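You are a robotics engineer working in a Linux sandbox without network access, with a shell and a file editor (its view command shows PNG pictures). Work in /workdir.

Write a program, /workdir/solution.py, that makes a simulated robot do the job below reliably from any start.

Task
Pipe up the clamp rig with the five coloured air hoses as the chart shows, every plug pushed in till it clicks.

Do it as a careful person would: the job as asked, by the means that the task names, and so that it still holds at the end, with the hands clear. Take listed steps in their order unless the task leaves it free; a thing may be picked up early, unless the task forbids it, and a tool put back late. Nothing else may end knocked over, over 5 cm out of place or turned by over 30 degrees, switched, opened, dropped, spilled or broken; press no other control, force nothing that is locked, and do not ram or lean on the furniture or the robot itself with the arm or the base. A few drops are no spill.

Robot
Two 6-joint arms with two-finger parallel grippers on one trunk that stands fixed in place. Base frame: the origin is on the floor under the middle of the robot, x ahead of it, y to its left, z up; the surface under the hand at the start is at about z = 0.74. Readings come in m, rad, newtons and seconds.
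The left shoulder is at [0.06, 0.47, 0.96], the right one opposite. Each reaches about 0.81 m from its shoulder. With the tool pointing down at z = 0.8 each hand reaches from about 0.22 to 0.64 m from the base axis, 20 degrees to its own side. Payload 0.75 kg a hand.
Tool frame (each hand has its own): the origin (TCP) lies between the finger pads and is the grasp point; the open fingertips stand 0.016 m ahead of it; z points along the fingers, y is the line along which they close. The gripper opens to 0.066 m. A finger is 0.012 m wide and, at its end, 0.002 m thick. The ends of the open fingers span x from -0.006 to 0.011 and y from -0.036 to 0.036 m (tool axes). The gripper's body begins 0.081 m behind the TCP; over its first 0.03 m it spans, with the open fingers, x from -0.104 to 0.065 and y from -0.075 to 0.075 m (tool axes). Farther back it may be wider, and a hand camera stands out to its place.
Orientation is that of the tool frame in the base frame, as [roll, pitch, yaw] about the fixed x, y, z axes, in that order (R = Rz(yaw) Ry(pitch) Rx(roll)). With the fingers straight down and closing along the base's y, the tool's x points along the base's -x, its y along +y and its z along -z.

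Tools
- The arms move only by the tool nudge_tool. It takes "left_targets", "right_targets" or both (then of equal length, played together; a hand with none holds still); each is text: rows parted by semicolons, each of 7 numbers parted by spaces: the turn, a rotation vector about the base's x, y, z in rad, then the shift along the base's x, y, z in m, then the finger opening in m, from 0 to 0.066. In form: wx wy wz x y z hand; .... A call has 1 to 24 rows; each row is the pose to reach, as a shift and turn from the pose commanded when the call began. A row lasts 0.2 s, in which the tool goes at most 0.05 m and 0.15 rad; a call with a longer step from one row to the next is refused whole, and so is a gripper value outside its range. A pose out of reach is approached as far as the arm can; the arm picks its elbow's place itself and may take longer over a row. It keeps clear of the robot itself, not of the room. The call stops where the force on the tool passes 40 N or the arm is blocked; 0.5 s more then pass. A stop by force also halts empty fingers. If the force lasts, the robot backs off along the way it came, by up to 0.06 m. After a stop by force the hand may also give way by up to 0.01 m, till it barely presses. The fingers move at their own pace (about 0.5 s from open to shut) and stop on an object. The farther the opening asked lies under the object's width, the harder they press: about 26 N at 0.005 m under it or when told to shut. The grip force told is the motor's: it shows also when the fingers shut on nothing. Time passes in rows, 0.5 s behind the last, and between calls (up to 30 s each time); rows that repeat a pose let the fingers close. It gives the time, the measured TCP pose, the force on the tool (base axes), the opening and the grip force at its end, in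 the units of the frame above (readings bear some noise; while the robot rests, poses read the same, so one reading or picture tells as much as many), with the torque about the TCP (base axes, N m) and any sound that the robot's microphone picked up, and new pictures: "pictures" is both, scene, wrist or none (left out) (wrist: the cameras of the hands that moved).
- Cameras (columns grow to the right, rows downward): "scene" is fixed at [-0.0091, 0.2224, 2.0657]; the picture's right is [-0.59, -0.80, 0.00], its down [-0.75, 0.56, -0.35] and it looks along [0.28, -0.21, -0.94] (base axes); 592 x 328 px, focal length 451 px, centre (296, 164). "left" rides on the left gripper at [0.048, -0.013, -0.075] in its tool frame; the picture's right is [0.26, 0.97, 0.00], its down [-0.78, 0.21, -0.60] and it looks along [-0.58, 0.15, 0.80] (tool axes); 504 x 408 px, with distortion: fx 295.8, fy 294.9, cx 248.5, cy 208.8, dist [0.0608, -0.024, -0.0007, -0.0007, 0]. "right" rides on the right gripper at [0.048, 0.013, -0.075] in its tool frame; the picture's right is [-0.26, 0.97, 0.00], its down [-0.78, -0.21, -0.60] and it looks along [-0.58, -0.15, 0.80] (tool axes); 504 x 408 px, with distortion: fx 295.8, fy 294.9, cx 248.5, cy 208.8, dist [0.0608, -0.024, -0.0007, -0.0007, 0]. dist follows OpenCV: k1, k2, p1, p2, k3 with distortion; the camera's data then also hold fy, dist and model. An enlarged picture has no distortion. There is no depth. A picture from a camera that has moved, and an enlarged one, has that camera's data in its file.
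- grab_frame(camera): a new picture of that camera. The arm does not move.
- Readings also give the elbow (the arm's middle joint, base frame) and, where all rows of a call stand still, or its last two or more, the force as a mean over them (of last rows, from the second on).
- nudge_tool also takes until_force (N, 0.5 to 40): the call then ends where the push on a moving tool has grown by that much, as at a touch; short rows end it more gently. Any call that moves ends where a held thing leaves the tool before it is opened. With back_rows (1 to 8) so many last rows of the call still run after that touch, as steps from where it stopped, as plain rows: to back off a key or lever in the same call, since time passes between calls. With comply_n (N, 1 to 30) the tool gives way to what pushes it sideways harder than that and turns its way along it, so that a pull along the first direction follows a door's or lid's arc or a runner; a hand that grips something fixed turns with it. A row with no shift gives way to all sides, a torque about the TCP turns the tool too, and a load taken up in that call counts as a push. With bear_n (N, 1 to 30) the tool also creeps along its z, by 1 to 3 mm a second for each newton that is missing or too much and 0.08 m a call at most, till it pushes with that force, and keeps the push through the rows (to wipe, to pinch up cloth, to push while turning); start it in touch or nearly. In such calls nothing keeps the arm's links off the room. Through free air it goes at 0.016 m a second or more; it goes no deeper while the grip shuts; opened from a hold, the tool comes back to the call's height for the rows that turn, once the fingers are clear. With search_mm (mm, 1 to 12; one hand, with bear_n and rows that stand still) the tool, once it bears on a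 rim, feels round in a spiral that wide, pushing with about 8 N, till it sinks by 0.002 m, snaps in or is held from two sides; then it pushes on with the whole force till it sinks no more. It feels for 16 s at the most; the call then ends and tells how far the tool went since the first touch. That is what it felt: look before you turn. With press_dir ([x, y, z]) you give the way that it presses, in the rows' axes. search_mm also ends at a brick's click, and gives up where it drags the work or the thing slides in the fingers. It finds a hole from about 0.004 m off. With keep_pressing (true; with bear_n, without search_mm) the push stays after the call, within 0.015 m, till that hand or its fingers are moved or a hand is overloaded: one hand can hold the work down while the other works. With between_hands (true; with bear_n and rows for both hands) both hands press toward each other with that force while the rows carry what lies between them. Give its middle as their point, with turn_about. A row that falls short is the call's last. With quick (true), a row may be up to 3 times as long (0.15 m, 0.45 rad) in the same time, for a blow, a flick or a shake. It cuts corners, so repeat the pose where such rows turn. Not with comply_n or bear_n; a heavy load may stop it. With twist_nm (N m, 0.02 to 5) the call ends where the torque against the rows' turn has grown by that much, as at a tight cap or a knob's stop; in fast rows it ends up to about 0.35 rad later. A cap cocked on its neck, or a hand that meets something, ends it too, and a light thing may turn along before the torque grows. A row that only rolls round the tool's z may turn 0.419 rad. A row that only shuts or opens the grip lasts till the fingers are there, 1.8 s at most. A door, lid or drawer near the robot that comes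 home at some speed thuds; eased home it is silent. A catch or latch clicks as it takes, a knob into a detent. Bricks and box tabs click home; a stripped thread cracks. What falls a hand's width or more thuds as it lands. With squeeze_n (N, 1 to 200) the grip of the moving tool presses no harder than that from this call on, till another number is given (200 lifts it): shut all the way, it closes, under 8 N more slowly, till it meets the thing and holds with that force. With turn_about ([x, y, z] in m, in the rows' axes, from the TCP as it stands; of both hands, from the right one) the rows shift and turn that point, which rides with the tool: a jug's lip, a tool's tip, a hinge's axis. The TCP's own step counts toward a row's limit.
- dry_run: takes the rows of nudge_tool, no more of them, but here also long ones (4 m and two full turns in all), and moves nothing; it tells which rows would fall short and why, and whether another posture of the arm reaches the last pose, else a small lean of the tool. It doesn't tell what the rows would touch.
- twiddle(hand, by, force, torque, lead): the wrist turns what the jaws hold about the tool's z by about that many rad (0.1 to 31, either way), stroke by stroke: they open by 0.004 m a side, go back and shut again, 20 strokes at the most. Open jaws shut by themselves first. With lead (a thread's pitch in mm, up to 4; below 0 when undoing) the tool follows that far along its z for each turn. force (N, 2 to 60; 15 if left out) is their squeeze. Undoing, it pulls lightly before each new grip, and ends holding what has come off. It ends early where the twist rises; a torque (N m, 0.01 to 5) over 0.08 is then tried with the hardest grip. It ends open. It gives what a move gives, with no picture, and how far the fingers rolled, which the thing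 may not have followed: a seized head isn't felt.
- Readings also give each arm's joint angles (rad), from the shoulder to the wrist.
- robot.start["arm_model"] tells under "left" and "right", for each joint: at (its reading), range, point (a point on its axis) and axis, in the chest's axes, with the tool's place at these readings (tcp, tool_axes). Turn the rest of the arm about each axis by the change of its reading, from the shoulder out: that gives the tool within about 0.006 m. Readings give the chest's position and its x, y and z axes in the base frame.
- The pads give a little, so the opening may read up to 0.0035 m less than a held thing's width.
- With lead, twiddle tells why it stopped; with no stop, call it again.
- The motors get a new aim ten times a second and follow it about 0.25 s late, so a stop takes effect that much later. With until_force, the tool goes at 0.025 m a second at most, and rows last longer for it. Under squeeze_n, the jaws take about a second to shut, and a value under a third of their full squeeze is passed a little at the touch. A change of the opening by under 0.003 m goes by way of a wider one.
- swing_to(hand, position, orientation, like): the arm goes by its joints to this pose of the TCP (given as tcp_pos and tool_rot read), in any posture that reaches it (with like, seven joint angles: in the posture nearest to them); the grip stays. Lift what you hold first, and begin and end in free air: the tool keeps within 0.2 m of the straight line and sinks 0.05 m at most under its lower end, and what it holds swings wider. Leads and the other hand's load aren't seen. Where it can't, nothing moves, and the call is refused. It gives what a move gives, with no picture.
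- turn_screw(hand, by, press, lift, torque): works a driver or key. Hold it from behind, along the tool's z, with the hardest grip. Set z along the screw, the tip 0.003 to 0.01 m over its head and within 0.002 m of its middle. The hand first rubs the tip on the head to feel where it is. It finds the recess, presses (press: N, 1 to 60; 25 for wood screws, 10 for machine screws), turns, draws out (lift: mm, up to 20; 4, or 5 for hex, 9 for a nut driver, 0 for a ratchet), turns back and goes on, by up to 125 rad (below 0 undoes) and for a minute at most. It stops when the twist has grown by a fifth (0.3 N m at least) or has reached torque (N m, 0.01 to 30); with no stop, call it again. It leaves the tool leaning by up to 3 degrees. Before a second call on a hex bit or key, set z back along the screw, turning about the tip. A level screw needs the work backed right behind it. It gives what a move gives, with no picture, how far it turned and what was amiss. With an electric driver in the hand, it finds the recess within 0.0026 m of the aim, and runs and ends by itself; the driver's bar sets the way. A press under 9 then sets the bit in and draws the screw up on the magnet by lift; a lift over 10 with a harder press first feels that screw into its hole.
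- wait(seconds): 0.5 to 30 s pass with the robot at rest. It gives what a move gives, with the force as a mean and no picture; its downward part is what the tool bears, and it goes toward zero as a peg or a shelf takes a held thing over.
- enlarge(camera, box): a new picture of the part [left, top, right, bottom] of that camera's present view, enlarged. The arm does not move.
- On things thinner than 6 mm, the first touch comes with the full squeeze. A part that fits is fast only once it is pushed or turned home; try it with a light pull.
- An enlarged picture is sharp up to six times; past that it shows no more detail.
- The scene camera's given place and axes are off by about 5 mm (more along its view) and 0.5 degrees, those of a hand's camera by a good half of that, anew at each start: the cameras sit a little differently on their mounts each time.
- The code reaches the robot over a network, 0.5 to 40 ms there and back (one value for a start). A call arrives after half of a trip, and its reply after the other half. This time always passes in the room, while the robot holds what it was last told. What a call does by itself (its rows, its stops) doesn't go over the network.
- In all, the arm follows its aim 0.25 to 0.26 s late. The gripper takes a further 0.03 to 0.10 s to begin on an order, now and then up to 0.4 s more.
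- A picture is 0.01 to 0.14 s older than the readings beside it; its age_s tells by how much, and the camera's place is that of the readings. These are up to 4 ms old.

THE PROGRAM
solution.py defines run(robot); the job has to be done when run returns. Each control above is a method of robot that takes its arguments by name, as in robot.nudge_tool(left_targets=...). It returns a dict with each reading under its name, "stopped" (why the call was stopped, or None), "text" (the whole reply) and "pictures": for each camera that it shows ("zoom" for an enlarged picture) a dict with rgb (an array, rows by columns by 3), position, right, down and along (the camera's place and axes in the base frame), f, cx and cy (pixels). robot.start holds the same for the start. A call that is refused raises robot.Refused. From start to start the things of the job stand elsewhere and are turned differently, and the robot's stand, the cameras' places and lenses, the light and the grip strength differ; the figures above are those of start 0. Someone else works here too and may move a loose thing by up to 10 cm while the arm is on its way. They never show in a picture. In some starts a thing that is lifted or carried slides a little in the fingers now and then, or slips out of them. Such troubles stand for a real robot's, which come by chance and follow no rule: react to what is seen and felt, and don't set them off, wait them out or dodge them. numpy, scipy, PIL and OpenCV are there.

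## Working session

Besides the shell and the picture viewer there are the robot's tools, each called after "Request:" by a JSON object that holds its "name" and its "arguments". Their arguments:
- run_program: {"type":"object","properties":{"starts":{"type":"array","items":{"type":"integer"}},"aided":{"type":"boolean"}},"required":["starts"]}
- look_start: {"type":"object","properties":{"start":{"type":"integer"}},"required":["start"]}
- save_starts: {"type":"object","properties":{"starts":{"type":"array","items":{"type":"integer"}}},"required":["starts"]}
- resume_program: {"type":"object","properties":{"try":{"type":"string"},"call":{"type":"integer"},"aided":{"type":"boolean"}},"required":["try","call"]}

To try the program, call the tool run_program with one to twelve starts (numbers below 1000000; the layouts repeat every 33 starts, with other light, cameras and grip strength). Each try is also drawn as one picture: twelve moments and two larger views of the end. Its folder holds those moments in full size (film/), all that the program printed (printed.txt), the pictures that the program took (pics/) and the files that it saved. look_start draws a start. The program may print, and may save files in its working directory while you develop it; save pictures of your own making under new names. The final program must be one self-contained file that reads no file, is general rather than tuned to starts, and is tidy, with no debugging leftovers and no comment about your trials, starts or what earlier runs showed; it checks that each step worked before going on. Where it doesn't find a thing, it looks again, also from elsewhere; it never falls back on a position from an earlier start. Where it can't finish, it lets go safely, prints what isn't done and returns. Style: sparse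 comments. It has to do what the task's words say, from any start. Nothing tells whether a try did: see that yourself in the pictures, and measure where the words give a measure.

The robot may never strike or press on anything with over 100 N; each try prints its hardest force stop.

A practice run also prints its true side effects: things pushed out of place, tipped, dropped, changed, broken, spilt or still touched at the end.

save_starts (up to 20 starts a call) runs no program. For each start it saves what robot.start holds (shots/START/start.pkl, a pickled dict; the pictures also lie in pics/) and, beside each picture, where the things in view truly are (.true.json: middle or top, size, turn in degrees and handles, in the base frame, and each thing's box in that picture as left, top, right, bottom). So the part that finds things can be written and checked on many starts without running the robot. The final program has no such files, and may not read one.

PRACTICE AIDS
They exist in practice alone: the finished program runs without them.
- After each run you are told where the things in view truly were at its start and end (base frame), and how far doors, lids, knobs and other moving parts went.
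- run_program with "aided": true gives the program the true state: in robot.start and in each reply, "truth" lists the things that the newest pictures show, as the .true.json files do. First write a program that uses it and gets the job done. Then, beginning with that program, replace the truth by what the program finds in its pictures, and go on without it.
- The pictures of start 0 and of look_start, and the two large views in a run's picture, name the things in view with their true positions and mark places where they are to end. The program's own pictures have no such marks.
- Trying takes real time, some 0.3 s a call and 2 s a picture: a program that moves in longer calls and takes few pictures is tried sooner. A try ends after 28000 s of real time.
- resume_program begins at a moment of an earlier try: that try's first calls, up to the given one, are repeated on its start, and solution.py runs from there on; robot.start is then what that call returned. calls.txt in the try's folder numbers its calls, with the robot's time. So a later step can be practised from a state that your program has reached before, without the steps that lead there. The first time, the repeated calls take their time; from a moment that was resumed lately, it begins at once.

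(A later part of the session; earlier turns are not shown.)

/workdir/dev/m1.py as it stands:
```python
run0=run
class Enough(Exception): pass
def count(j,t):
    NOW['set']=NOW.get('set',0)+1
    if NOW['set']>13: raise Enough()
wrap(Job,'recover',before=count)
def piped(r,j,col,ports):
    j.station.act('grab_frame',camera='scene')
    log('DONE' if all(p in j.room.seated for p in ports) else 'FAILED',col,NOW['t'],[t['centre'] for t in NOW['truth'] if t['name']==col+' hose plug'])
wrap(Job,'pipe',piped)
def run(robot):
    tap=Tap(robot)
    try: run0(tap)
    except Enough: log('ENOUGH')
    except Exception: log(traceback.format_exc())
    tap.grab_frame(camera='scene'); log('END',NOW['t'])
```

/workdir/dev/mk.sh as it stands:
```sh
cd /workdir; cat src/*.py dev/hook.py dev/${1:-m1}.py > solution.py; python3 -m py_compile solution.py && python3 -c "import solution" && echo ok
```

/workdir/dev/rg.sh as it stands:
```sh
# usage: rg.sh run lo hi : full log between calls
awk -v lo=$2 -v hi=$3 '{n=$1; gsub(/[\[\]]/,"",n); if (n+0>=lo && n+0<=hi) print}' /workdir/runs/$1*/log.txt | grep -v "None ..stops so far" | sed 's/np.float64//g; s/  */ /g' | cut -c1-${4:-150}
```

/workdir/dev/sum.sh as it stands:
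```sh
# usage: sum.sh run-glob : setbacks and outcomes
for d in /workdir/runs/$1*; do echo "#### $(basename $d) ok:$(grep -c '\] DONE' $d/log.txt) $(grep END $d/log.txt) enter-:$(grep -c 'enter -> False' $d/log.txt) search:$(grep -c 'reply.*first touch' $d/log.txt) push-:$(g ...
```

View /workdir/dev/v/s.png

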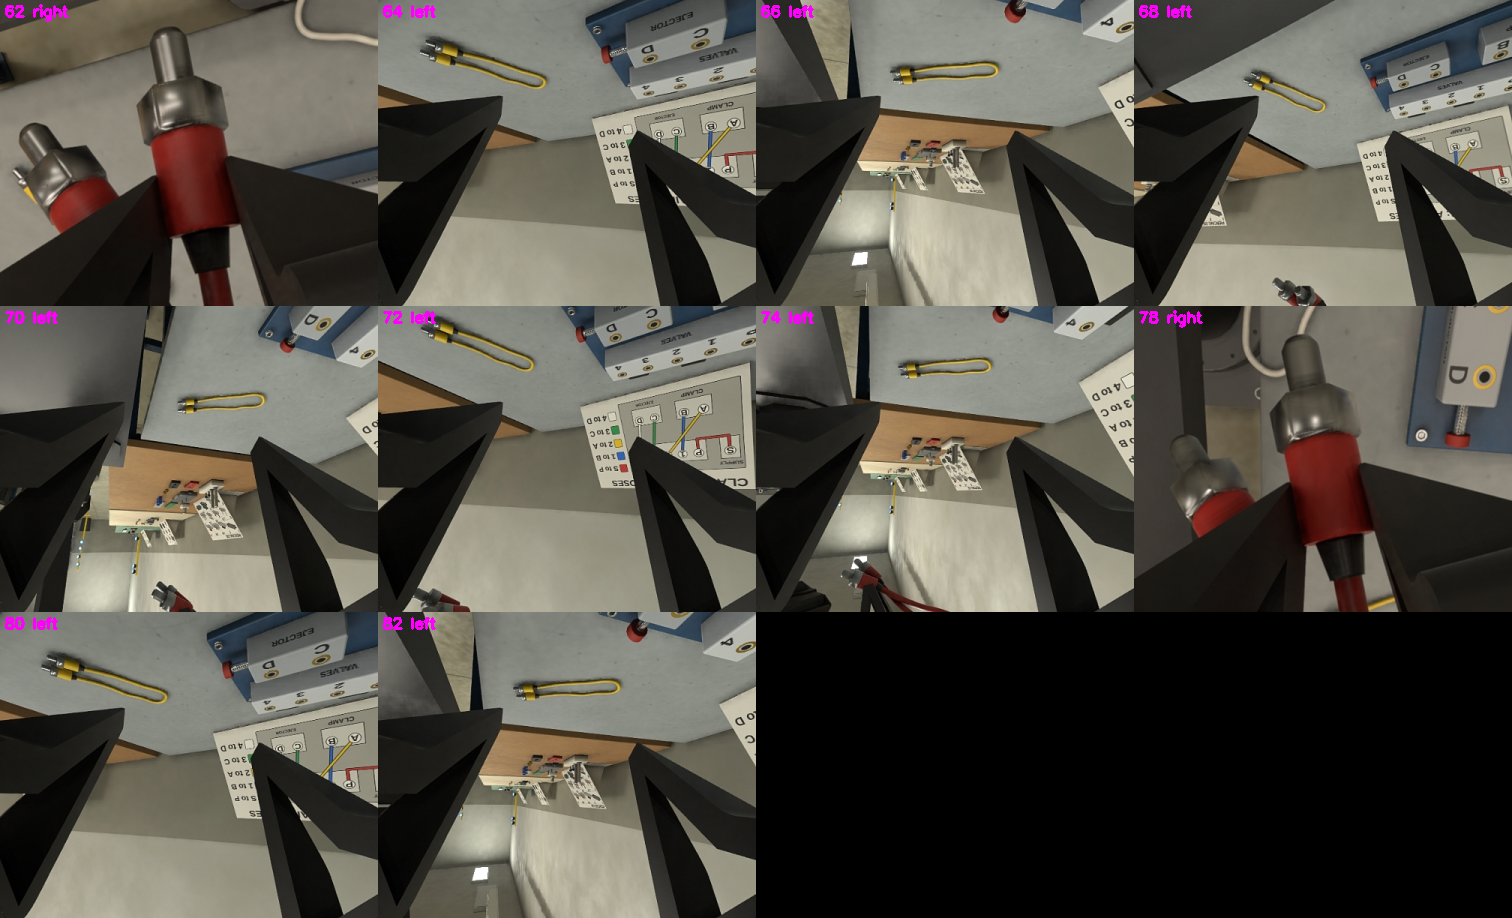

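```bash
cd /workdir; for d in runs/02[2-7]_*; do awk -v n=$(basename $d) '/== \(/{ph=$3} /enter ->/{ph="seat"} /PRINT.*(left the tool|is not held|isn.t seen)/{ printf "%s %s %s %s\n", n,$1,ph,substr($0,index($0,"PRINT")+6,60)}' $d/log.txt; done; for d in runs/02[2-7]_*; do echo -n "$(basename $d):$(grep -c '\] DONE' $d/log.txt) "; done
```

```text
023_start0 [510] ('fetch', green hose: the plug in the left hand is not held
023_start15 [369] ('insert', green hose: the plug in the left hand isn't seen
023_start20 [64] ('hand_over', red hose: a move was stopped: stopped in row 8 (right hand):
023_start20 [384] ('fetch', green hose: the plug in the left hand is not held
023_start27 [434] ('hand_over', green hose: the plug in the right hand is not held
023_start27 [643] ('insert', white hose: the plug in the left hand isn't seen
023_start27 [680] ('fetch', white hose: the plug in the right hand is not held
023_start8 [523] ('recover', white hose: a move was stopped: stopped in row 18 (left hand
024_start11 [234] seat blue hose: the plug in the left hand isn't seen
024_start30 [564] ('fetch', white hose: the plug in the right hand is not held
024_start5 [64] ('fetch', red hose: a move was stopped: stopped in row 1 (right hand):
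026_start2 [61] ('fetch', red hose: the plug in the right hand is not held
026_start6 [459] ('fetch', white hose: the plug in the right hand is not held
026_start6 [462] ('recover', white hose: a move was stopped: stopped in row 1 (right hand
026_start6 [571] ('fetch', white hose: the plug in the right hand is not held
026_start6 [609] ('fetch', white hose: the plug in the right hand is not held
027_start19 [450] ('fetch', white hose: a move was stopped: stopped in row 1 (right hand
027_start21 [448] ('fetch', white hose: a move was stopped: stopped in row 9 (right hand
027_start23 [58] ('fetch', red hose: the plug in the right hand is not held
022_start15:0 023_start0:2 023_start15:5 023_start20:5 023_start27:4 023_start3:5 023_start8:4 024_start0:5 024_start11:5 024_start17:9 024_start22:5 024_start27:5 024_start30:5 024_start5:5 024_start8:5 025_start11:2 025_start17:2 025_start22:2 025_start27:2 025_start30:2 025_start8:2 026_start1:5 026_start10:4 026_start12:14 026_start2:5 026_start4:5 026_start6:8 026_start7:5 026_start9:5 027_start10:4 027_start14:5 027_start16:5 027_start18:5 027_start19:5 027_start21:5 027_start23:5 027_start26:5 027_start29:5 027_start6:5 
```

```bash
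cd /workdir; sed -i 's/NOW\[.set.\]>13/NOW["set"]>19/' dev/m1.py; sh dev/mk.sh m1
```

```text
ok
```

Request:
{"name": "run_program", "arguments": {"starts": [43,28,31,32,45,39,33,60,57,41], "aided": true}}

```text
start 43: the program ran to its end; ended at 1041 s after 555 calls; force stops 0; side effects: none; picture: runs/031_start43/film.png
truly, at the start (base frame, m): red air hose middle [0.354, -0.262, 0.745]; red hose plug middle [0.323, -0.231, 0.748], turned 33.0 degrees; red hose plug middle [0.301, -0.198, 0.748], turned -143.0 degrees; blue air hose middle [0.404, 0.253, 0.751]; blue hose plug middle [0.331, 0.335, 0.748], turned -58.0 degrees; blue hose plug middle [0.347, 0.347, 0.747], turned 134.0 degrees; yellow air hose middle [0.534, -0.408, 0.744]; yellow hose plug middle [0.433, -0.458, 0.747], turned -165.0 degrees; yellow hose plug middle [0.422, -0.417, 0.747], turned -164.0 degrees; green air hose middle [0.376, 0.249, 0.746]; green hose plug middle [0.301, 0.168, 0.748], turned 131.0 degrees; green hose plug middle [0.283, 0.189, 0.748], turned 145.0 degrees; white air hose middle [0.281, -0.169, 0.744]; white hose plug middle [0.269, -0.085, 0.747], turned 79.0 degrees; white hose plug middle [0.31, -0.094, 0.747], turned 83.0 degrees; hose chart middle [0.751, -0.164, 0.873], turned -87.0 degrees
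truly, at the end (base frame, m): red air hose middle [0.562, 0.018, 0.817]; red hose plug middle [0.517, 0.011, 0.8], turned 40.0 degrees; red hose plug middle [0.518, 0.095, 0.81], turned -5.0 degrees; blue air hose middle [0.491, -0.05, 0.874]; blue hose plug middle [0.411, -0.017, 0.8], turned -30.0 degrees; blue hose plug middle [0.518, -0.036, 0.8], turned -121.0 degrees; yellow air hose middle [0.465, -0.025, 0.893]; yellow hose plug middle [0.41, 0.037, 0.8], turned 59.0 degrees; yellow hose plug middle [0.518, -0.085, 0.8], turned 65.0 degrees; green air hose middle [0.471, -0.112, 0.907]; green hose plug middle [0.518, -0.133, 0.8], turned 82.0 degrees; green hose plug middle [0.41, -0.108, 0.801], turned -18.0 degrees; white air hose middle [0.427, -0.183, 0.846]; white hose plug middle [0.409, -0.162, 0.8], turned 90.0 degrees; white hose plug middle [0.518, -0.181, 0.802], turned 54.0 degrees

start 28: the program ran to its end; ended at 880 s after 521 calls; force stops 0; side effects: none; picture: runs/031_start28/film.png
truly, at the start (base frame, m): red air hose middle [0.47, -0.275, 0.744]; red hose plug middle [0.366, -0.319, 0.747], turned -168.0 degrees; red hose plug middle [0.358, -0.278, 0.747], turned -168.0 degrees; blue air hose middle [0.46, 0.34, 0.744]; blue hose plug middle [0.369, 0.274, 0.747], turned -156.0 degrees; blue hose plug middle [0.351, 0.312, 0.747], turned -154.0 degrees; yellow air hose middle [0.53, -0.448, 0.744]; yellow hose plug middle [0.429, -0.496, 0.747], turned -165.0 degrees; yellow hose plug middle [0.418, -0.455, 0.747], turned -164.0 degrees; green air hose middle [0.382, 0.17, 0.744]; green hose plug middle [0.269, 0.165, 0.747], turned 173.0 degrees; green hose plug middle [0.277, 0.206, 0.747],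 turned 173.0 degrees; white air hose middle [0.282, -0.11, 0.744]; white hose plug middle [0.273, 0.002, 0.747], turned 83.0 degrees; white hose plug middle [0.315, -0.003, 0.747], turned 84.0 degrees; hose chart middle [0.724, -0.031, 0.873], turned -97.0 degrees
truly, at the end (base frame, m): red air hose middle [0.524, 0.051, 0.914]; red hose plug middle [0.518, 0.011, 0.8], turned 21.0 degrees; red hose plug middle [0.517, 0.095, 0.81], turned -34.0 degrees; blue air hose middle [0.478, -0.005, 0.899]; blue hose plug middle [0.518, -0.037, 0.8], turned 96.0 degrees; blue hose plug middle [0.41, -0.017, 0.8], turned -77.0 degrees; yellow air hose middle [0.46, -0.024, 0.894]; yellow hose plug middle [0.41, 0.037, 0.8], turned 68.0 degrees; yellow hose plug middle [0.518, -0.085, 0.8], turned 63.0 degrees; green air hose middle [0.469, -0.109, 0.907]; green hose plug middle [0.518, -0.133, 0.8], turned 91.0 degrees; green hose plug middle [0.41, -0.107, 0.8], turned -18.0 degrees; white air hose middle [0.463, -0.168, 0.908]; white hose plug middle [0.518, -0.181, 0.8], turned 68.0 degrees; white hose plug middle [0.41, -0.162, 0.8], turned 127.0 degrees

start 31: the program ran to its end; ended at 1138 s after 683 calls; force stops 0; side effects: none; picture: runs/031_start31/film.png
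truly, at the start (base frame, m): red air hose middle [0.505, -0.323, 0.744]; red hose plug middle [0.395, -0.303, 0.747], turned 159.0 degrees; red hose plug middle [0.41, -0.264, 0.747], turned 160.0 degrees; blue air hose middle [0.526, 0.265, 0.75]; blue hose plug middle [0.43, 0.309, 0.749], turned 43.0 degrees; blue hose plug middle [0.448, 0.34, 0.748], turned 42.0 degrees; yellow air hose middle [0.478, -0.468, 0.744]; yellow hose plug middle [0.369, -0.444, 0.747], turned 156.0 degrees; yellow hose plug middle [0.386, -0.405, 0.747], turned 157.0 degrees; green air hose middle [0.561, 0.26, 0.747]; green hose plug middle [0.472, 0.195, 0.748], turned 125.0 degrees; green hose plug middle [0.463, 0.21, 0.748], turned 101.0 degrees; white air hose middle [0.372, -0.152, 0.744]; white hose plug middle [0.319, -0.058, 0.747], turned 119.0 degrees; white hose plug middle [0.356, -0.039, 0.747], turned 118.0 degrees; hose chart middle [0.766, -0.038, 0.873], turned -75.0 degrees
truly, at the end (base frame, m): red air hose middle [0.571, 0.051, 0.915]; red hose plug middle [0.568, 0.011, 0.8], turned 63.0 degrees; red hose plug middle [0.567, 0.095, 0.811], turned -37.0 degrees; blue air hose middle [0.513, -0.026, 0.907]; blue hose plug middle [0.568, -0.037, 0.8], turned 99.0 degrees; blue hose plug middle [0.46, -0.016, 0.8], turned 147.0 degrees; yellow air hose middle [0.531, -0.014, 0.899]; yellow hose plug middle [0.568, -0.084, 0.8], turned 63.0 degrees; yellow hose plug middle [0.46, 0.037, 0.801], turned -98.0 degrees; green air hose middle [0.519, -0.113, 0.907]; green hose plug middle [0.568, -0.133, 0.8], turned 80.0 degrees; green hose plug middle [0.46, -0.107, 0.8], turned -16.0 degrees; white air hose middle [0.525, -0.176, 0.906]; white hose plug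 middle [0.568, -0.181, 0.8], turned 44.0 degrees; white hose plug middle [0.46, -0.162, 0.8], turned 118.0 degrees

start 32: the program ran to its end; ended at 984 s after 586 calls; force stops 0; side effects: none; picture: runs/031_start32/film.png
truly, at the start (base frame, m): red air hose middle [0.437, -0.336, 0.744]; red hose plug middle [0.325, -0.336, 0.747], turned 169.0 degrees; red hose plug middle [0.333, -0.295, 0.747], turned 170.0 degrees; blue air hose middle [0.524, 0.309, 0.744]; blue hose plug middle [0.414, 0.33, 0.747], turned 164.0 degrees; blue hose plug middle [0.429, 0.369, 0.747], turned 158.0 degrees; yellow air hose middle [0.376, -0.438, 0.744]; yellow hose plug middle [0.264, -0.43, 0.747], turned 165.0 degrees; yellow hose plug middle [0.275, -0.39, 0.747], turned 166.0 degrees; green air hose middle [0.392, 0.26, 0.744]; green hose plug middle [0.317, 0.18, 0.747], turned -140.0 degrees; green hose plug middle [0.29, 0.212, 0.747], turned -140.0 degrees; white air hose middle [0.326, -0.107, 0.744]; white hose plug middle [0.279, -0.012, 0.747], turned 117.0 degrees; white hose plug middle [0.317, 0.007, 0.747], turned 116.0 degrees; hose chart middle [0.721, -0.07, 0.873], turned -103.0 degrees
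truly, at the end (base frame, m): red air hose middle [0.522, 0.05, 0.914]; red hose plug middle [0.518, 0.011, 0.8], turned 22.0 degrees; red hose plug middle [0.517, 0.095, 0.811], turned -41.0 degrees; blue air hose middle [0.474, -0.008, 0.901]; blue hose plug middle [0.518, -0.037, 0.8], turned 100.0 degrees; blue hose plug middle [0.41, -0.017, 0.8], turned -71.0 degrees; yellow air hose middle [0.473, -0.02, 0.902]; yellow hose plug middle [0.517, -0.085, 0.8], turned 66.0 degrees; yellow hose plug middle [0.41, 0.037, 0.8], turned -105.0 degrees; green air hose middle [0.473, -0.118, 0.908]; green hose plug middle [0.41, -0.107, 0.801], turned -13.0 degrees; white air hose middle [0.472, -0.173, 0.907]; white hose plug middle [0.518, -0.181, 0.8], turned 45.0 degrees; white hose plug middle [0.41, -0.162, 0.8], turned 144.0 degrees

start 45: the program ran to its end; ended at 892 s after 530 calls; force stops 0; side effects: none; picture: runs/031_start45/film.png
truly, at the start (base frame, m): red air hose middle [0.545, -0.278, 0.744]; red hose plug middle [0.442, -0.321, 0.747], turned -168.0 degrees; red hose plug middle [0.433, -0.28, 0.747], turned -167.0 degrees; blue air hose middle [0.512, 0.314, 0.744]; blue hose plug middle [0.404, 0.342, 0.747], turned 154.0 degrees; blue hose plug middle [0.422, 0.38, 0.747], turned 155.0 degrees; yellow air hose middle [0.448, -0.52, 0.744]; yellow hose plug middle [0.342, -0.483, 0.747], turned 150.0 degrees; yellow hose plug middle [0.364, -0.447, 0.747], turned 151.0 degrees; green air hose middle [0.485, 0.19, 0.744]; green hose plug middle [0.373, 0.19, 0.747], turned 168.0 degrees; green hose plug middle [0.381, 0.232, 0.747], turned 169.0 degrees; white air hose middle [0.282, -0.193, 0.744]; white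 hose plug middle [0.273, -0.081, 0.747], turned 83.0 degrees; white hose plug middle [0.315, -0.086, 0.747], turned 84.0 degrees
truly, at the end (base frame, m): red air hose middle [0.522, 0.049, 0.914]; red hose plug middle [0.518, 0.012, 0.8], turned 58.0 degrees; red hose plug middle [0.518, 0.096, 0.811], turned -94.0 degrees; blue air hose middle [0.462, -0.034, 0.908]; blue hose plug middle [0.41, -0.017, 0.8], turned -87.0 degrees; blue hose plug middle [0.518, -0.037, 0.8], turned -111.0 degrees; yellow air hose middle [0.48, -0.016, 0.898]; yellow hose plug middle [0.518, -0.085, 0.8], turned 64.0 degrees; yellow hose plug middle [0.41, 0.037, 0.8], turned -105.0 degrees; green air hose middle [0.47, -0.111, 0.907]; green hose plug middle [0.518, -0.133, 0.8], turned 93.0 degrees; green hose plug middle [0.41, -0.107, 0.8], turned -22.0 degrees; white air hose middle [0.463, -0.167, 0.908]; white hose plug middle [0.518, -0.181, 0.8], turned 68.0 degrees; white hose plug middle [0.41, -0.162, 0.8], turned 73.0 degrees

start 39: the program ran to its end; ended at 928 s after 530 calls; force stops 0; side effects: none; picture: runs/031_start39/film.png
truly, at the start (base frame, m): red air hose middle [0.368, -0.261, 0.744]; blue air hose middle [0.402, 0.381, 0.744]; blue hose plug middle [0.32, 0.304, 0.747], turned -148.0 degrees; blue hose plug middle [0.298, 0.34, 0.747], turned -147.0 degrees; yellow air hose middle [0.444, -0.455, 0.744]; yellow hose plug middle [0.333, -0.436, 0.747], turned 160.0 degrees; yellow hose plug middle [0.348, -0.397, 0.747], turned 161.0 degrees; green air hose middle [0.423, 0.192, 0.744]; green hose plug middle [0.313, 0.173, 0.747], turned 178.0 degrees; green hose plug middle [0.314, 0.215, 0.747], turned 179.0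 degrees; white air hose middle [0.276, -0.127, 0.744]; white hose plug middle [0.228, -0.032, 0.747], turned 118.0 degrees; white hose plug middle [0.265, -0.013, 0.747], turned 117.0 degrees; hose chart middle [0.701, -0.089, 0.873], turned -103.0 degrees
truly, at the end (base frame, m): red air hose middle [0.465, 0.033, 0.904]; red hose plug middle [0.468, 0.011, 0.8], turned 12.0 degrees; red hose plug middle [0.468, 0.095, 0.81], turned -27.0 degrees; blue air hose middle [0.422, -0.014, 0.905]; blue hose plug middle [0.468, -0.037, 0.8], turned 94.0 degrees; blue hose plug middle [0.36, -0.017, 0.801], turned -71.0 degrees; yellow air hose middle [0.431, -0.016, 0.898]; yellow hose plug middle [0.468, -0.085, 0.8], turned 64.0 degrees; yellow hose plug middle [0.36, 0.037, 0.8], turned -108.0 degrees; green air hose middle [0.42, -0.11, 0.907]; green hose plug middle [0.468, -0.133, 0.8], turned 88.0 degrees; green hose plug middle [0.36, -0.107, 0.8], turned -16.0 degrees; white air hose middle [0.422, -0.163, 0.907]; white hose plug middle [0.468, -0.181, 0.8], turned 59.0 degrees; white hose plug middle [0.36, -0.162, 0.8], turned 71.0 degrees

start 33: the program ran to its end; ended at 1316 s after 727 calls; force stops 0; side effects: none; picture: runs/031_start33/film.png
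truly, at the start (base frame, m): red air hose middle [0.536, -0.268, 0.744]; red hose plug middle [0.44, -0.326, 0.748], turned -154.0 degrees; red hose plug middle [0.425, -0.287, 0.747], turned -158.0 degrees; blue air hose middle [0.495, 0.279, 0.744]; blue hose plug middle [0.389, 0.313, 0.747], turned 151.0 degrees; blue hose plug middle [0.408, 0.35, 0.747], turned 153.0 degrees; yellow air hose middle [0.399, -0.344, 0.744]; yellow hose plug middle [0.295, -0.336, 0.747], turned -180.0 degrees; yellow hose plug middle [0.296, -0.294, 0.748], turned 178.0 degrees; green air hose middle [0.418, 0.157, 0.744]; green hose plug middle [0.305, 0.175, 0.747], turned 146.0 degrees; green hose plug middle [0.329, 0.209, 0.747], turned 144.0 degrees; white air hose middle [0.271, -0.177, 0.744]; white hose plug middle [0.25, -0.067, 0.747], turned 89.0 degrees; white hose plug middle [0.292, -0.067, 0.747], turned 91.0 degrees
truly, at the end (base frame, m): red air hose middle [0.526, 0.054, 0.911]; red hose plug middle [0.518, 0.095, 0.811], turned 84.0 degrees; red hose plug middle [0.517, 0.011, 0.8], turned 105.0 degrees; blue air hose middle [0.451, -0.064, 0.86]; blue hose plug middle [0.41, -0.017, 0.8], turned -88.0 degrees; blue hose plug middle [0.518, -0.037, 0.8], turned -122.0 degrees; yellow air hose middle [0.493, -0.009, 0.868]; yellow hose plug middle [0.518, -0.084, 0.8], turned 60.0 degrees; yellow hose plug middle [0.41, 0.037, 0.8], turned -84.0 degrees; green air hose middle [0.459, -0.091, 0.891]; green hose plug middle [0.518, -0.133, 0.8], turned 82.0 degrees; green hose plug middle [0.41, -0.108, 0.8], turned -29.0 degrees; white air hose middle [0.463, -0.171, 0.899]; white hose plug middle [0.41, -0.161, 0.8], turned 133.0 degrees; white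 hose plug middle [0.518, -0.181, 0.8], turned 53.0 degrees

start 60: the program ran to its end; ended at 3285 s after 1340 calls; force stops 0; side effects: none; picture: runs/031_start60/film.png
truly, at the start (base frame, m): red air hose middle [0.466, -0.26, 0.744]; red hose plug middle [0.368, -0.305, 0.747], turned -158.0 degrees; red hose plug middle [0.352, -0.266, 0.747], turned -159.0 degrees; blue air hose middle [0.416, 0.391, 0.744]; blue hose plug middle [0.319, 0.335, 0.747], turned -162.0 degrees; blue hose plug middle [0.306, 0.375, 0.747], turned -160.0 degrees; yellow air hose middle [0.406, -0.466, 0.744]; yellow hose plug middle [0.294, -0.477, 0.747], turned 175.0 degrees; yellow hose plug middle [0.298, -0.435, 0.747], turned 176.0 degrees; green air hose middle [0.353, 0.232, 0.744]; green hose plug middle [0.253, 0.181, 0.747], turned -165.0 degrees; green hose plug middle [0.242, 0.221, 0.747], turned -163.0 degrees; white air hose middle [0.243, -0.156, 0.744]; white hose plug middle [0.242, -0.044, 0.747], turned 102.0 degrees; hose chart middle [0.652, -0.006, 0.873], turned -96.0 degrees
truly, at the end (base frame, m): red air hose middle [0.468, 0.037, 0.913]; red hose plug middle [0.468, 0.095, 0.811], turned -94.0 degrees; blue air hose middle [0.427, -0.01, 0.902]; blue hose plug middle [0.36, -0.016, 0.801], turned -76.0 degrees; yellow air hose middle [0.408, -0.026, 0.895]; yellow hose plug middle [0.36, 0.037, 0.8], turned 65.0 degrees; green air hose middle [0.419, -0.112, 0.908]; green hose plug middle [0.468, -0.133, 0.8], turned 98.0 degrees; green hose plug middle [0.36, -0.108, 0.801], turned -14.0 degrees; white air hose middle [0.479, -0.229, 0.834]; white hose plug middle [0.468, -0.181, 0.803], turned 73.0 degrees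; white hose plug middle [0.422, -0.154, 0.762], turned -178.0 degrees

start 57: the program ran to its end; ended at 1127 s after 649 calls; force stops 0; side effects: none; picture: runs/031_start57/film.png
truly, at the start (base frame, m): red air hose middle [0.345, -0.28, 0.744]; red hose plug middle [0.24, -0.318, 0.747], turned -171.0 degrees; red hose plug middle [0.233, -0.276, 0.747], turned -170.0 degrees; blue air hose middle [0.412, 0.393, 0.744]; blue hose plug middle [0.317, 0.333, 0.747], turned -160.0 degrees; blue hose plug middle [0.302, 0.372, 0.747], turned -158.0 degrees; yellow air hose middle [0.344, -0.485, 0.744]; yellow hose plug middle [0.235, -0.458, 0.747], turned 156.0 degrees; yellow hose plug middle [0.252, -0.42, 0.747], turned 156.0 degrees; green air hose middle [0.464, 0.201, 0.744]; green hose plug middle [0.361, 0.2, 0.747], turned 163.0 degrees; green hose plug middle [0.373, 0.24, 0.747], turned 158.0 degrees; white air hose middle [0.276, -0.01, 0.744]; white hose plug middle [0.233, 0.088, 0.747], turned 112.0 degrees; white hose plug middle [0.272, 0.104, 0.747], turned 112.0 degrees; hose chart middle [0.651, 0.057, 0.873], turned -78.0 degrees
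truly, at the end (base frame, m): red air hose middle [0.473, 0.049, 0.914]; red hose plug middle [0.468, 0.011, 0.8], turned 24.0 degrees; red hose plug middle [0.468, 0.095, 0.81], turned -45.0 degrees; blue air hose middle [0.414, -0.036, 0.908]; blue hose plug middle [0.36, -0.017, 0.8], turned -83.0 degrees; blue hose plug middle [0.468, -0.037, 0.8], turned -126.0 degrees; yellow air hose middle [0.433, -0.015, 0.897]; yellow hose plug middle [0.468, -0.085, 0.8], turned 66.0 degrees; yellow hose plug middle [0.36, 0.037, 0.801], turned -109.0 degrees; green air hose middle [0.42, -0.14, 0.892]; green hose plug middle [0.36, -0.108, 0.8], turned -13.0 degrees; green hose plug middle [0.468, -0.133, 0.8], turned -88.0 degrees; white air hose middle [0.413, -0.161, 0.901]; white hose plug middle [0.468, -0.181, 0.8], turned -145.0 degrees; white hose plug middle [0.36, -0.162, 0.8], turned 33.0 degrees

start 41: the program ran to its end; ended at 1370 s after 711 calls; force stops 0; side effects: none; picture: runs/031_start41/film.png
truly, at the start (base frame, m): red air hose middle [0.374, -0.255, 0.744]; red hose plug middle [0.271, -0.234, 0.747], turned 170.0 degrees; red hose plug middle [0.279, -0.192, 0.747], turned 169.0 degrees; blue air hose middle [0.5, 0.351, 0.744]; blue hose plug middle [0.41, 0.285, 0.747], turned -155.0 degrees; blue hose plug middle [0.392, 0.323, 0.747], turned -154.0 degrees; yellow air hose middle [0.491, -0.365, 0.744]; yellow hose plug middle [0.384, -0.399, 0.747], turned -173.0 degrees; yellow hose plug middle [0.379, -0.358, 0.747], turned -172.0 degrees; green air hose middle [0.392, 0.154, 0.746]; green hose plug middle [0.294, 0.116, 0.747], turned 101.0 degrees; green hose plug middle [0.319, 0.149, 0.748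], turned -39.0 degrees; white air hose middle [0.318, -0.099, 0.744]; white hose plug middle [0.272, 0.004, 0.747], turned 102.0 degrees; white hose plug middle [0.313, 0.013, 0.747], turned 104.0 degrees
truly, at the end (base frame, m): red air hose middle [0.516, 0.034, 0.911]; red hose plug middle [0.518, 0.011, 0.8], turned 10.0 degrees; red hose plug middle [0.517, 0.095, 0.811], turned -29.0 degrees; blue air hose middle [0.473, -0.015, 0.905]; blue hose plug middle [0.518, -0.037, 0.8], turned 89.0 degrees; blue hose plug middle [0.41, -0.017, 0.8], turned -71.0 degrees; yellow air hose middle [0.444, -0.034, 0.888]; yellow hose plug middle [0.41, 0.037, 0.8], turned 121.0 degrees; yellow hose plug middle [0.517, -0.084, 0.8], turned 68.0 degrees; green air hose middle [0.447, -0.071, 0.874]; green hose plug middle [0.518, -0.133, 0.8], turned 68.0 degrees; green hose plug middle [0.41, -0.108, 0.8], turned -14.0 degrees; white air hose middle [0.466, -0.169, 0.908]; white hose plug middle [0.518, -0.181, 0.8], turned 46.0 degrees; white hose plug middle [0.411, -0.162, 0.8], turned 66.0 degrees
```

```bash
cd /workdir; sh dev/sum.sh 031 130
```

```text
#### 031_start28 ok:5 [521] END 879.5 enter-:2 search:0 push-:0
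#### 031_start31 ok:5 [683] END 1137.7 enter-:9 search:0 push-:0
[271] blue hose: the blue plug didn't go into port B
[605] white hose: the white plug is no longer where it was
#### 031_start32 ok:5 [586] END 983.8 enter-:1 search:0 push-:1
[136] red hose: the plug in the left hand didn't click into port S
#### 031_start33 ok:9 [727] END 1315.6 enter-:0 search:0 push-:0
6 [79] red hose: the hands are in each other's way
3 [123] red hose: there is no free way for the arm
[145] red hose: the hands are in each other's way
[155] FAILED red 341.7 [[0.274, -0.211, 0.749], [0.308, -0.124, 0.752]]
[630] red hose: the plug in the right hand isn't seen
[681] red hose: port P is hidden
#### 031_start39 ok:5 [530] END 928.0 enter-:1 search:0 push-:0
#### 031_start41 ok:5 [711] END 1369.8 enter-:4 search:0 push-:0
2 [342] green hose: the hanging green plug can't be gripped
[377] green hose: the right arm can't reach that far
#### 031_start43 ok:5 [555] END 1040.6 enter-:0 search:0 push-:0
2 [80] red hose: the hanging red plug wasn't found
#### 031_start45 ok:5 [530] END 892.3 enter-:2 search:0 push-:0
#### 031_start57 ok:5 [649] END 1127.4 enter-:4 search:0 push-:0
[453] white hose: the plug in the left hand has to be laid down better
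2 [512] white hose: there is no free way for the arm
#### 031_start60 ok:12 [1340] END 3285.4 enter-:3 search:0 push-:0
10 [530] white hose: no loose white plug was found that can be gripped
[856] FAILED white 1893.4 [[0.468, -0.181, 0.803], [0.422, -0.156, 0.762]]
10 [902] white hose: no loose white plug was found that can be gripped
[1248] FAILED white 3033.7 [[0.468, -0.181, 0.803], [0.422, -0.154, 0.762]]
2 [1299] white hose: no loose white plug was found that can be gripped
[1339] ENOUGH
```

```bash
cd /workdir; sh dev/rg.sh 031_start60 425 531 150 | grep -v "find white 1\|tip run\|     tip\|refind\|close_in\|socket\|viewp" | cut -c1-140; echo; sh dev/rg.sh 031_start33 60 160 150 | grep -v "find red 1\|tip run\|     tip\|refind\|close_in\|socket\|viewp\|recover" | cut -c1-140 | uniq | head -50
```

```text
[425] held right tip [24.2 0.5 33.4] slant 52.5 y 0.6 s=0.78 w=13.2 | [ 281.3 -35.9 1121.8] tilt 61 az 90 s=0.78 err [2.3 1.1 0.8] ttilt 63
[426] reply nudge_tool None ['head pan, tilt: [-0.223, 1.087]']
[428] reply nudge_tool None ['head pan, tilt: [-0.223, 1.087]']
[429] find white 2 | [ 334.2 -154.8 889.2] tilt 16 az 59 s=0.52 err [ 3.2 -3.8 -0.8] ttilt 14
[429] find white 2 | [ 334.2 -154.8 889.2] tilt 16 az 59 s=0.52 err [ 3.2 -3.8 -0.8] ttilt 14 | [365.6 -85.3 879.3] tilt 135 az -93 s=0.18 e
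[429] hanging [ 334.2 -154.8 889.3] tilt 15 az 56 s=0.52 err [ 3.2 -3.8 -0.7] ttilt 14
[429] cost 0.49
[429] take left side [-0.76 0.65 0.03] 56.0
[430] reply nudge_tool None ['head pan, tilt: [-0.223, 1.087]']
[432] reply nudge_tool None ['head pan, tilt: [-0.223, 1.087]']
[434] reply nudge_tool None ['head pan, tilt: [-0.223, 1.087]']
[436] reply nudge_tool None ['head pan, tilt: [-0.223, 1.087]']
[437] reply nudge_tool None ['head pan, tilt: [-0.223, 1.087]']
[438] reply nudge_tool None ['head pan, tilt: [-0.223, 1.087]']
[439] reply nudge_tool None ['head pan, tilt: [-0.223, 1.087]']
[439] took tip [27.5 0. 23.6] slant 54.8 y 0.0 s=0.00 w=14.2 F 33.1
[440] reply nudge_tool None ['head pan, tilt: [-0.223, 1.087]']
[441] held left tip [27.1 -0.3 24.7] slant 58.7 y -0.5 s=0.54 w=13.6 | [218.1 -53. 957.5] tilt 14 az 39 s=0.54 err [-2.9 -1. 0.5] ttilt 14
[441] == ('insert', ['white', ['4', 'D']]) t 787.9 cpu 217
[441] share [('right', '4', (-124.4)), ('left', 'D', (143.2))]
[442] reply nudge_tool None ['head pan, tilt: [-0.223, 1.087]']
[443] reply nudge_tool None ['head pan, tilt: [-0.223, 1.087]']
[444] reply nudge_tool None ['head pan, tilt: [-0.223, 1.087]']
[445] held right tip [22.9 0.4 34.6] slant 50.2 y 0.7 s=0.68 w=13.2 | [ 468.5 -174.3 836.7] tilt 3 az 62 s=0.68 err [ 1.5 3.7 -0.3] ttilt 3
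[446] reply nudge_tool None ['head pan, tilt: [-0.223, 1.087]']
[448] reply nudge_tool None ['head pan, tilt: [-0.223, 1.087]']
[449] reply nudge_tool None ['head pan, tilt: [-0.223, 1.087]']
[450] reply nudge_tool None ['head pan, tilt: [-0.223, 1.087]']
[450] tip [-0.8 -0.3 0.2] F [-1.5, 2.4, 5.8] 0.0
[451] reply nudge_tool None ['head pan, tilt: [-0.223, 1.087]']
[451] tip [-0.8 0.4 -1.1] F [-1.8, 3.2, 5.2] 0.0
[452] reply nudge_tool None ['head pan, tilt: [-0.223, 1.087]']
[452] tip [-0.8 0.7 -1.1] F [-1.5, 3.4, 7.2] 0.0
[453] reply nudge_tool None ['head pan, tilt: [-0.223, 1.087]']
[453] tip [-1.1 0.7 -1.3] F [-2.4, 3.5, 10.8] 2.0
[454] reply nudge_tool None ['head pan, tilt: [-0.223, 1.087]']
[454] tip [-1.4 0.6 -1.3] F [-2.6, 1.9, 11.8] 4.0
[455] reply nudge_tool None ['head pan, tilt: [-0.223, 1.087]']
[455] tip [-1.5 0.6 -1.3] F [-2.1, 3.8, 15.4] 6.0
[455] enter -> False 4 [-1.5 0.6 -1.3] [-2.1, 3.8, 15.4] 8
[456] reply nudge_tool None ['head pan, tilt: [-0.223, 1.087]']
[457] reply nudge_tool None ['head pan, tilt: [-0.223, 1.087]']
[458] held right tip [23.6 0.7 34. ] slant 51.2 y 1.0 s=0.70 w=13.2 | [ 468.6 -176.7 836.3] tilt 1 az -147 s=0.70 err [ 0.6 3.3 -0.7] ttilt 
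[459] reply nudge_tool None ['head pan, tilt: [-0.223, 1.087]']
[461] reply nudge_tool None ['head pan, tilt: [-0.223, 1.087]']
[462] reply nudge_tool None ['head pan, tilt: [-0.223, 1.087]']
[463] reply nudge_tool None ['head pan, tilt: [-0.223, 1.087]']
[463] tip [0.5 0.5 3.2] F [0.3, 3.4, 4.0] 0.0
[464] reply nudge_tool None ['head pan, tilt: [-0.223, 1.087]']
[464] tip [0. 0.6 2. ] F [0.7, 3.2, 4.8] 0.0
[465] reply nudge_tool None ['head pan, tilt: [-0.223, 1.087]']
[465] tip [-0.1 0.7 0.9] F [0.5, 3.8, 4.9] 0.0
[466] reply nudge_tool None ['head pan, tilt: [-0.223, 1.087]']
[466] tip [-0.4 0.8 -0.6] F [0.5, 3.0, 4.6] 0.0
[467] reply nudge_tool None ['head pan, tilt: [-0.223, 1.087]']
[467] tip [-0.7 1.1 -1.2] F [-2.6, 1.3, 6.6] 0.0
[468] reply nudge_tool None ['head pan, tilt: [-0.223, 1.087]']
[468] tip [-0.5 1.3 -1.3] F [-3.1, 3.9, 11.1] 2.0
[469] reply nudge_tool None ['head pan, tilt: [-0.223, 1.087]']
[469] tip [-1.1 1. -1.5] F [-1.9, 2.2, 12.5] 4.0
[470] reply nudge_tool None ['head pan, tilt: [-0.223, 1.087]']
[470] tip [-1.1 0.6 -1.6] F [-1.8, 1.2, 14.7] 6.0
[470] enter -> False 4 [-1.1 0.6 -1.6] [-1.8, 1.2, 14.7] 10
[471] reply nudge_tool None ['head pan, tilt: [-0.223, 1.087]']
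[472] reply nudge_tool None ['head pan, tilt: [-0.223, 1.087]']
[473] held right tip [22. 0.5 35.6] slant 47.9 y 1.3 s=0.70 w=13.2 | [ 472.6 -175.6 839.6] tilt 4 az 50 s=0.70 err [ 0.6 3.4 -0.4] ttilt 3
[474] reply nudge_tool None ['head pan, tilt: [-0.223, 1.087]']
[475] held right tip [21.9 0.4 35.6] slant 47.2 y 0.3 s=0.73 w=13.2 | [ 469.5 -177.6 835.6] tilt 1 az 0 s=0.73 err [ 0.5 2.4 -1.4] ttilt 1
[476] reply nudge_tool None ['head pan, tilt: [-0.223, 1.087]']
[478] reply nudge_tool None ['head pan, tilt: [-0.223, 1.087]']
[479] reply nudge_tool None ['head pan, tilt: [-0.223, 1.087]']
[480] reply nudge_tool None ['head pan, tilt: [-0.223, 1.087]']
[480] tip [0.4 0.2 0.7] F [0.1, 1.9, 3.7] 0.0
[481] reply nudge_tool None ['head pan, tilt: [-0.223, 1.087]']
[481] tip [ 0.2 0.3 -0.6] F [0.2, 1.9, 3.0] 0.0
[482] reply nudge_tool None ['head pan, tilt: [-0.223, 1.087]']
[482] tip [ 0. 0.2 -2.1] F [0.2, 3.5, 5.0] 0.0
[483] reply nudge_tool None ['head pan, tilt: [-0.223, 1.087]']
[483] tip [ 0.3 0.2 -2.9] F [-1.3, 2.3, 4.9] 0.0
[484] reply nudge_tool None ['head pan, tilt: [-0.223, 1.087]']
[484] tip [ 0.3 0.2 -3.4] F [-1.6, 1.3, 5.5] 0.0
[485] reply nudge_tool None ['head pan, tilt: [-0.223, 1.087]']
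[485] tip [-0.5 -0.7 -4.4] F [-2.7, 1.5, 6.5] 2.0
[486] reply nudge_tool None ['head pan, tilt: [-0.223, 1.087]']
[486] tip [-0.7 -0.7 -5.3] F [-3.4, 0.1, 9.0] 2.0
[486] enter -> True 4 [-0.7 -0.7 -5.3] [-3.4, 0.1, 9.0] 9
[487] reply nudge_tool None ['head pan, tilt: [-0.223, 1.087]']
[487] tip [-1.2 -1.1 -8. ] F [-1.1, 0.6, 9.6] 4.0
[488] reply nudge_tool None ['head pan, tilt: [-0.223, 1.087]']
[488] tip [-0.8 -0.5 -8.1] F [-2.7, 0.8, 12.3] 4.0
[489] reply nudge_tool None ['head pan, tilt: [-0.223, 1.087]']
[489] tip [ -1.1 -1.1 -10. ] F [-1.4, 2.1, 14.1] 7.0
[490] reply nudge_tool None ['head pan, tilt: [-0.223, 1.087]']
[490] tip [ -1.3 -1.4 -10.5] F [-2.3, 1.1, 16.2] 7.0
[491] reply nudge_tool None ['head pan, tilt: [-0.223, 1.087]', 'heard: snap']
[491] tip [ -1. -1.6 -12.5] F [0.4, 5.4, 16.4] 10.0
[492] reply nudge_tool None ['head pan, tilt: [-0.223, 1.087]']
[492] tip [ -0.6 -1.2 -13. ] F [-2.1, 3.0, 15.0] 6
[492] push -> True 4 [ -0.6 -1.2 -13. ] [-2.1, 3.0, 15.0] 6
[493] reply nudge_tool None ['head pan, tilt: [-0.223, 1.087]']
[494] reply nudge_tool None ['head pan, tilt: [-0.223, 1.087]']
[495] reply nudge_tool None ['head pan, tilt: [-0.223, 1.087]']
[496] reply nudge_tool None ['head pan, tilt: [-0.223, 1.087]']
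[496] == ('pass_on', ['white']) t 860.7 cpu 226
[497] held left tip [29.5 0.8 15.2] slant 87.6 y 0.8 s=0.71 w=13.4 | [ 311. -123.5 863. ] tilt 29 az 137 s=0.71 err [ 2. -1.5 0. ] ttilt 33
[497] put_down left 13.4
[497] standing 0 []
[498] reply nudge_tool None ['head pan, tilt: [-0.223, 1.087]']
[499] reply nudge_tool None ['head pan, tilt: [-0.223, 1.087]']
[500] reply nudge_tool None ['head pan, tilt: [-0.223, 1.087]']
[501] reply nudge_tool None ['head pan, tilt: [-0.223, 1.087]']
[502] reply nudge_tool None ['head pan, tilt: [-0.223, 1.087]']
[504] reply nudge_tool None ['head pan, tilt: [-0.223, 1.087]']
[505] == ('fetch', ['white', ['D']]) t 877.5 cpu 229
[506] reply nudge_tool None ['head pan, tilt: [-0.223, 1.087]']
[508] reply nudge_tool None ['head pan, tilt: [-0.223, 1.087]']
[509] find white 2 | [ 472.2 -175.9 798.4] tilt 3 az -27 s=0.49 err [ 4.2 5.1 -4.6] ttilt 0 | [ 425.5 -184.4 760.1] tilt 63 az 87 s=0.44 err
[510] reply nudge_tool None ['head pan, tilt: [-0.223, 1.087]']
[511] reply nudge_tool None ['head pan, tilt: [-0.223, 1.087]']
[513] reply nudge_tool None ['head pan, tilt: [-0.223, 1.087]']
[514] find white 2 | [ 654.9 -155.9 810.8] tilt 89 az -111 s=0.21 err [186.9 25.1 7.8] ttilt 0 | [ 643.7 -136.8 744.4] tilt 75 az 44 s=0.20 
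[515] reply nudge_tool None ['head pan, tilt: [-0.223, 1.087]']
[516] reply nudge_tool None ['head pan, tilt: [-0.223, 1.087]']
[518] reply nudge_tool None ['head pan, tilt: [-0.223, 1.087]']
[519] find white 2 | [ 616.7 -142.8 879.5] tilt 47 az -143 s=0.24 err [148.7 38.2 76.5] ttilt 0 | [ 570.3 -153.9 818.2] tilt 72 az -125 s=0.
[520] reply nudge_tool None ['head pan, tilt: [-0.223, 1.087]']
[521] reply nudge_tool None ['head pan, tilt: [-0.223, 1.087]']
[523] reply nudge_tool None ['head pan, tilt: [-0.223, 1.087]']
[524] find white 2 | [450.6 8.7 769. ] tilt 33 az -10 s=0.22 err [-17.4 189.7 -34. ] ttilt 0 | [467.7 19.9 779.3] tilt 77 az 30 s=0.19 err [
[525] reply nudge_tool None ['head pan, tilt: [-0.223, 1.087]']
[526] reply nudge_tool None ['head pan, tilt: [-0.223, 1.087]']
[528] reply nudge_tool None ['head pan, tilt: [-0.223, 1.087]']
[529] find white 2 | [ 423.2 -186.9 766.1] tilt 56 az 91 s=0.47 err [1.2 0.1 3.1] ttilt 67 | [ 495.5 -150.2 783.5] tilt 124 az 43 s=0.22 err
[530] reply nudge_tool None ['head pan, tilt: [-0.223, 1.087]']
[530] PRINT white hose: no loose white plug was found that can be gripped
[530] == ('recover', 'no loose white plug was found that can be gripped') t 957.5 cpu 268
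[530] == ('fetch', ['white', ['D']]) t 957.5 cpu 268
[531] reply nudge_tool None ['head pan, tilt: [-0.223, 1.087]']

[61] held right tip [29.1 0.2 25.2] slant 60.3 y -0.1 s=0.76 w=13.5 | [ 452.4 -316.2 773.7] tilt 87 az -158 s=0.76 err [14.4 10.8 -0.3] ttil
[62] == ('hand_over', ['red', ['S', 'P']]) t 112.9 cpu 26
[65] held right tip [29.2 0.2 25.1] slant 60.7 y 0.2 s=0.73 w=13.5 | [ 229.8 -152.2 1134. ] tilt 69 az 180 s=0.73 err [10.8 9.8 1. ] ttilt 7
[69] find red 2 | [ 333.2 -126.5 901.7] tilt 16 az 152 s=0.61 err [11.2 5.5 -1.3] ttilt 15
[69] hanging [ 333.2 -126.4 901.8] tilt 16 az 153 s=0.61 err [11.2 5.6 -1.2] ttilt 15
[69] cost 0.17
[69] take left side [-0.49 0.84 0.23] 50.0
[77] took tip [25.6 -0. 26.2] slant 48.6 y -0.0 s=0.00 w=14.1 F 32.8
[79] held left tip [23.9 0. 29. ] slant 50.2 y 0.4 s=0.56 w=14.1 | [258.8 1.6 973.5] tilt 14 az 155 s=0.56 err [ 7.8 1.6 -0.5] ttilt 14
[79] == ('insert', ['red', ['S', 'P']]) t 152.8 cpu 41
[79] share [('right', 'S', (-148.8)), ('left', 'P', (161.2))]
[79] PRINT red hose: the hands are in each other's way
[79] == ('insert', ['red', ['S', 'P']]) t 152.8 cpu 41
[79] share [('right', 'S', (-148.8)), ('left', 'P', (161.2))]
[79] PRINT red hose: the hands are in each other's way
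[79] == ('insert', ['red', ['S', 'P']]) t 152.8 cpu 42
[79] share [('right', 'S', (-148.8)), ('left', 'P', (161.2))]
[79] PRINT red hose: the hands are in each other's way
[79] put_down left 14.1
[83] == ('hand_over', ['red', ['S', 'P']]) t 162.4 cpu 43
[86] held right tip [29.2 0.2 24.9] slant 61.0 y -0.2 s=0.70 w=13.5 | [ 249. -91.6 1127.3] tilt 70 az 145 s=0.70 err [11. 10.4 1.3] ttilt 73
[90] find red 2 | [ 354.5 -131.2 889.9] tilt 17 az 122 s=0.64 err [12.5 3.8 -1.1] ttilt 15
[90] hanging [ 354.9 -131.5 889.9] tilt 16 az 121 s=0.64 err [12.9 3.5 -1.1] ttilt 15
[90] cost 0.31
[90] take left side [-0. 0.97 0.23] 50.0
[100] took tip [27.2 -0. 25.8] slant 48.5 y -0.0 s=0.00 w=14.0 F 33.0
[102] held left tip [25.5 0.6 25.1] slant 48.2 y 1.6 s=0.70 w=14.0 | [350.3 22.1 959.3] tilt 13 az 116 s=0.70 err [5.3 7.1 1.3] ttilt 15
[102] == ('insert', ['red', ['S', 'P']]) t 208.8 cpu 59
[102] share [('right', 'S', (-148.8)), ('left', 'P', (161.2))]
[102] PRINT red hose: the hands are in each other's way
[102] == ('insert', ['red', ['S', 'P']]) t 208.8 cpu 60
[102] share [('right', 'S', (-148.8)), ('left', 'P', (161.2))]
[102] PRINT red hose: the hands are in each other's way
[102] == ('insert', ['red', ['S', 'P']]) t 208.8 cpu 60
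[102] share [('right', 'S', (-148.8)), ('left', 'P', (161.2))]
[102] PRINT red hose: the hands are in each other's way
[102] put_down left 14.0
[106] == ('hand_over', ['red', ['S', 'P']]) t 219.5 cpu 61
[109] held right tip [29.4 0.2 24.6] slant 61.8 y 0.0 s=0.77 w=13.5 | [ 297.9 -57.2 1124.2] tilt 70 az 110 s=0.77 err [9.9 9.8 0.2] ttilt 73
[113] find red 2 | [ 365.7 -149.3 889.3] tilt 17 az 90 s=0.64 err [13.7 3.7 -0.7] ttilt 15
[113] hanging [ 365.9 -149.5 889.2] tilt 16 az 87 s=0.64 err [13.9 3.5 -0.8] ttilt 15
[113] cost 0.96
[113] take left side [-0.87 0.48 0.13] 63.0
[121] took tip [30.1 0. 20.6] slant 61.7 y -0.0 s=0.00 w=13.2 F 33.1
[123] held left tip [29.4 -0.3 20.8] slant 61.5 y 0.1 s=0.58 w=13.2 | [232.2 -75.4 956.1] tilt 14 az 76 s=0.58 err [7.2 2.6 1.1] ttilt 15
[123] == ('insert', ['red', ['S', 'P']]) t 259.6 cpu 77
[123] share [('right', 'P', (-128.3)), ('left', 'S', (122.0))]
[123] PRINT red hose: there is no free way for the arm
[123] == ('insert', ['red', ['S', 'P']]) t 259.6 cpu 80
[123] share [('right', 'P', (-128.3)), ('left', 'S', (122.0))]
```

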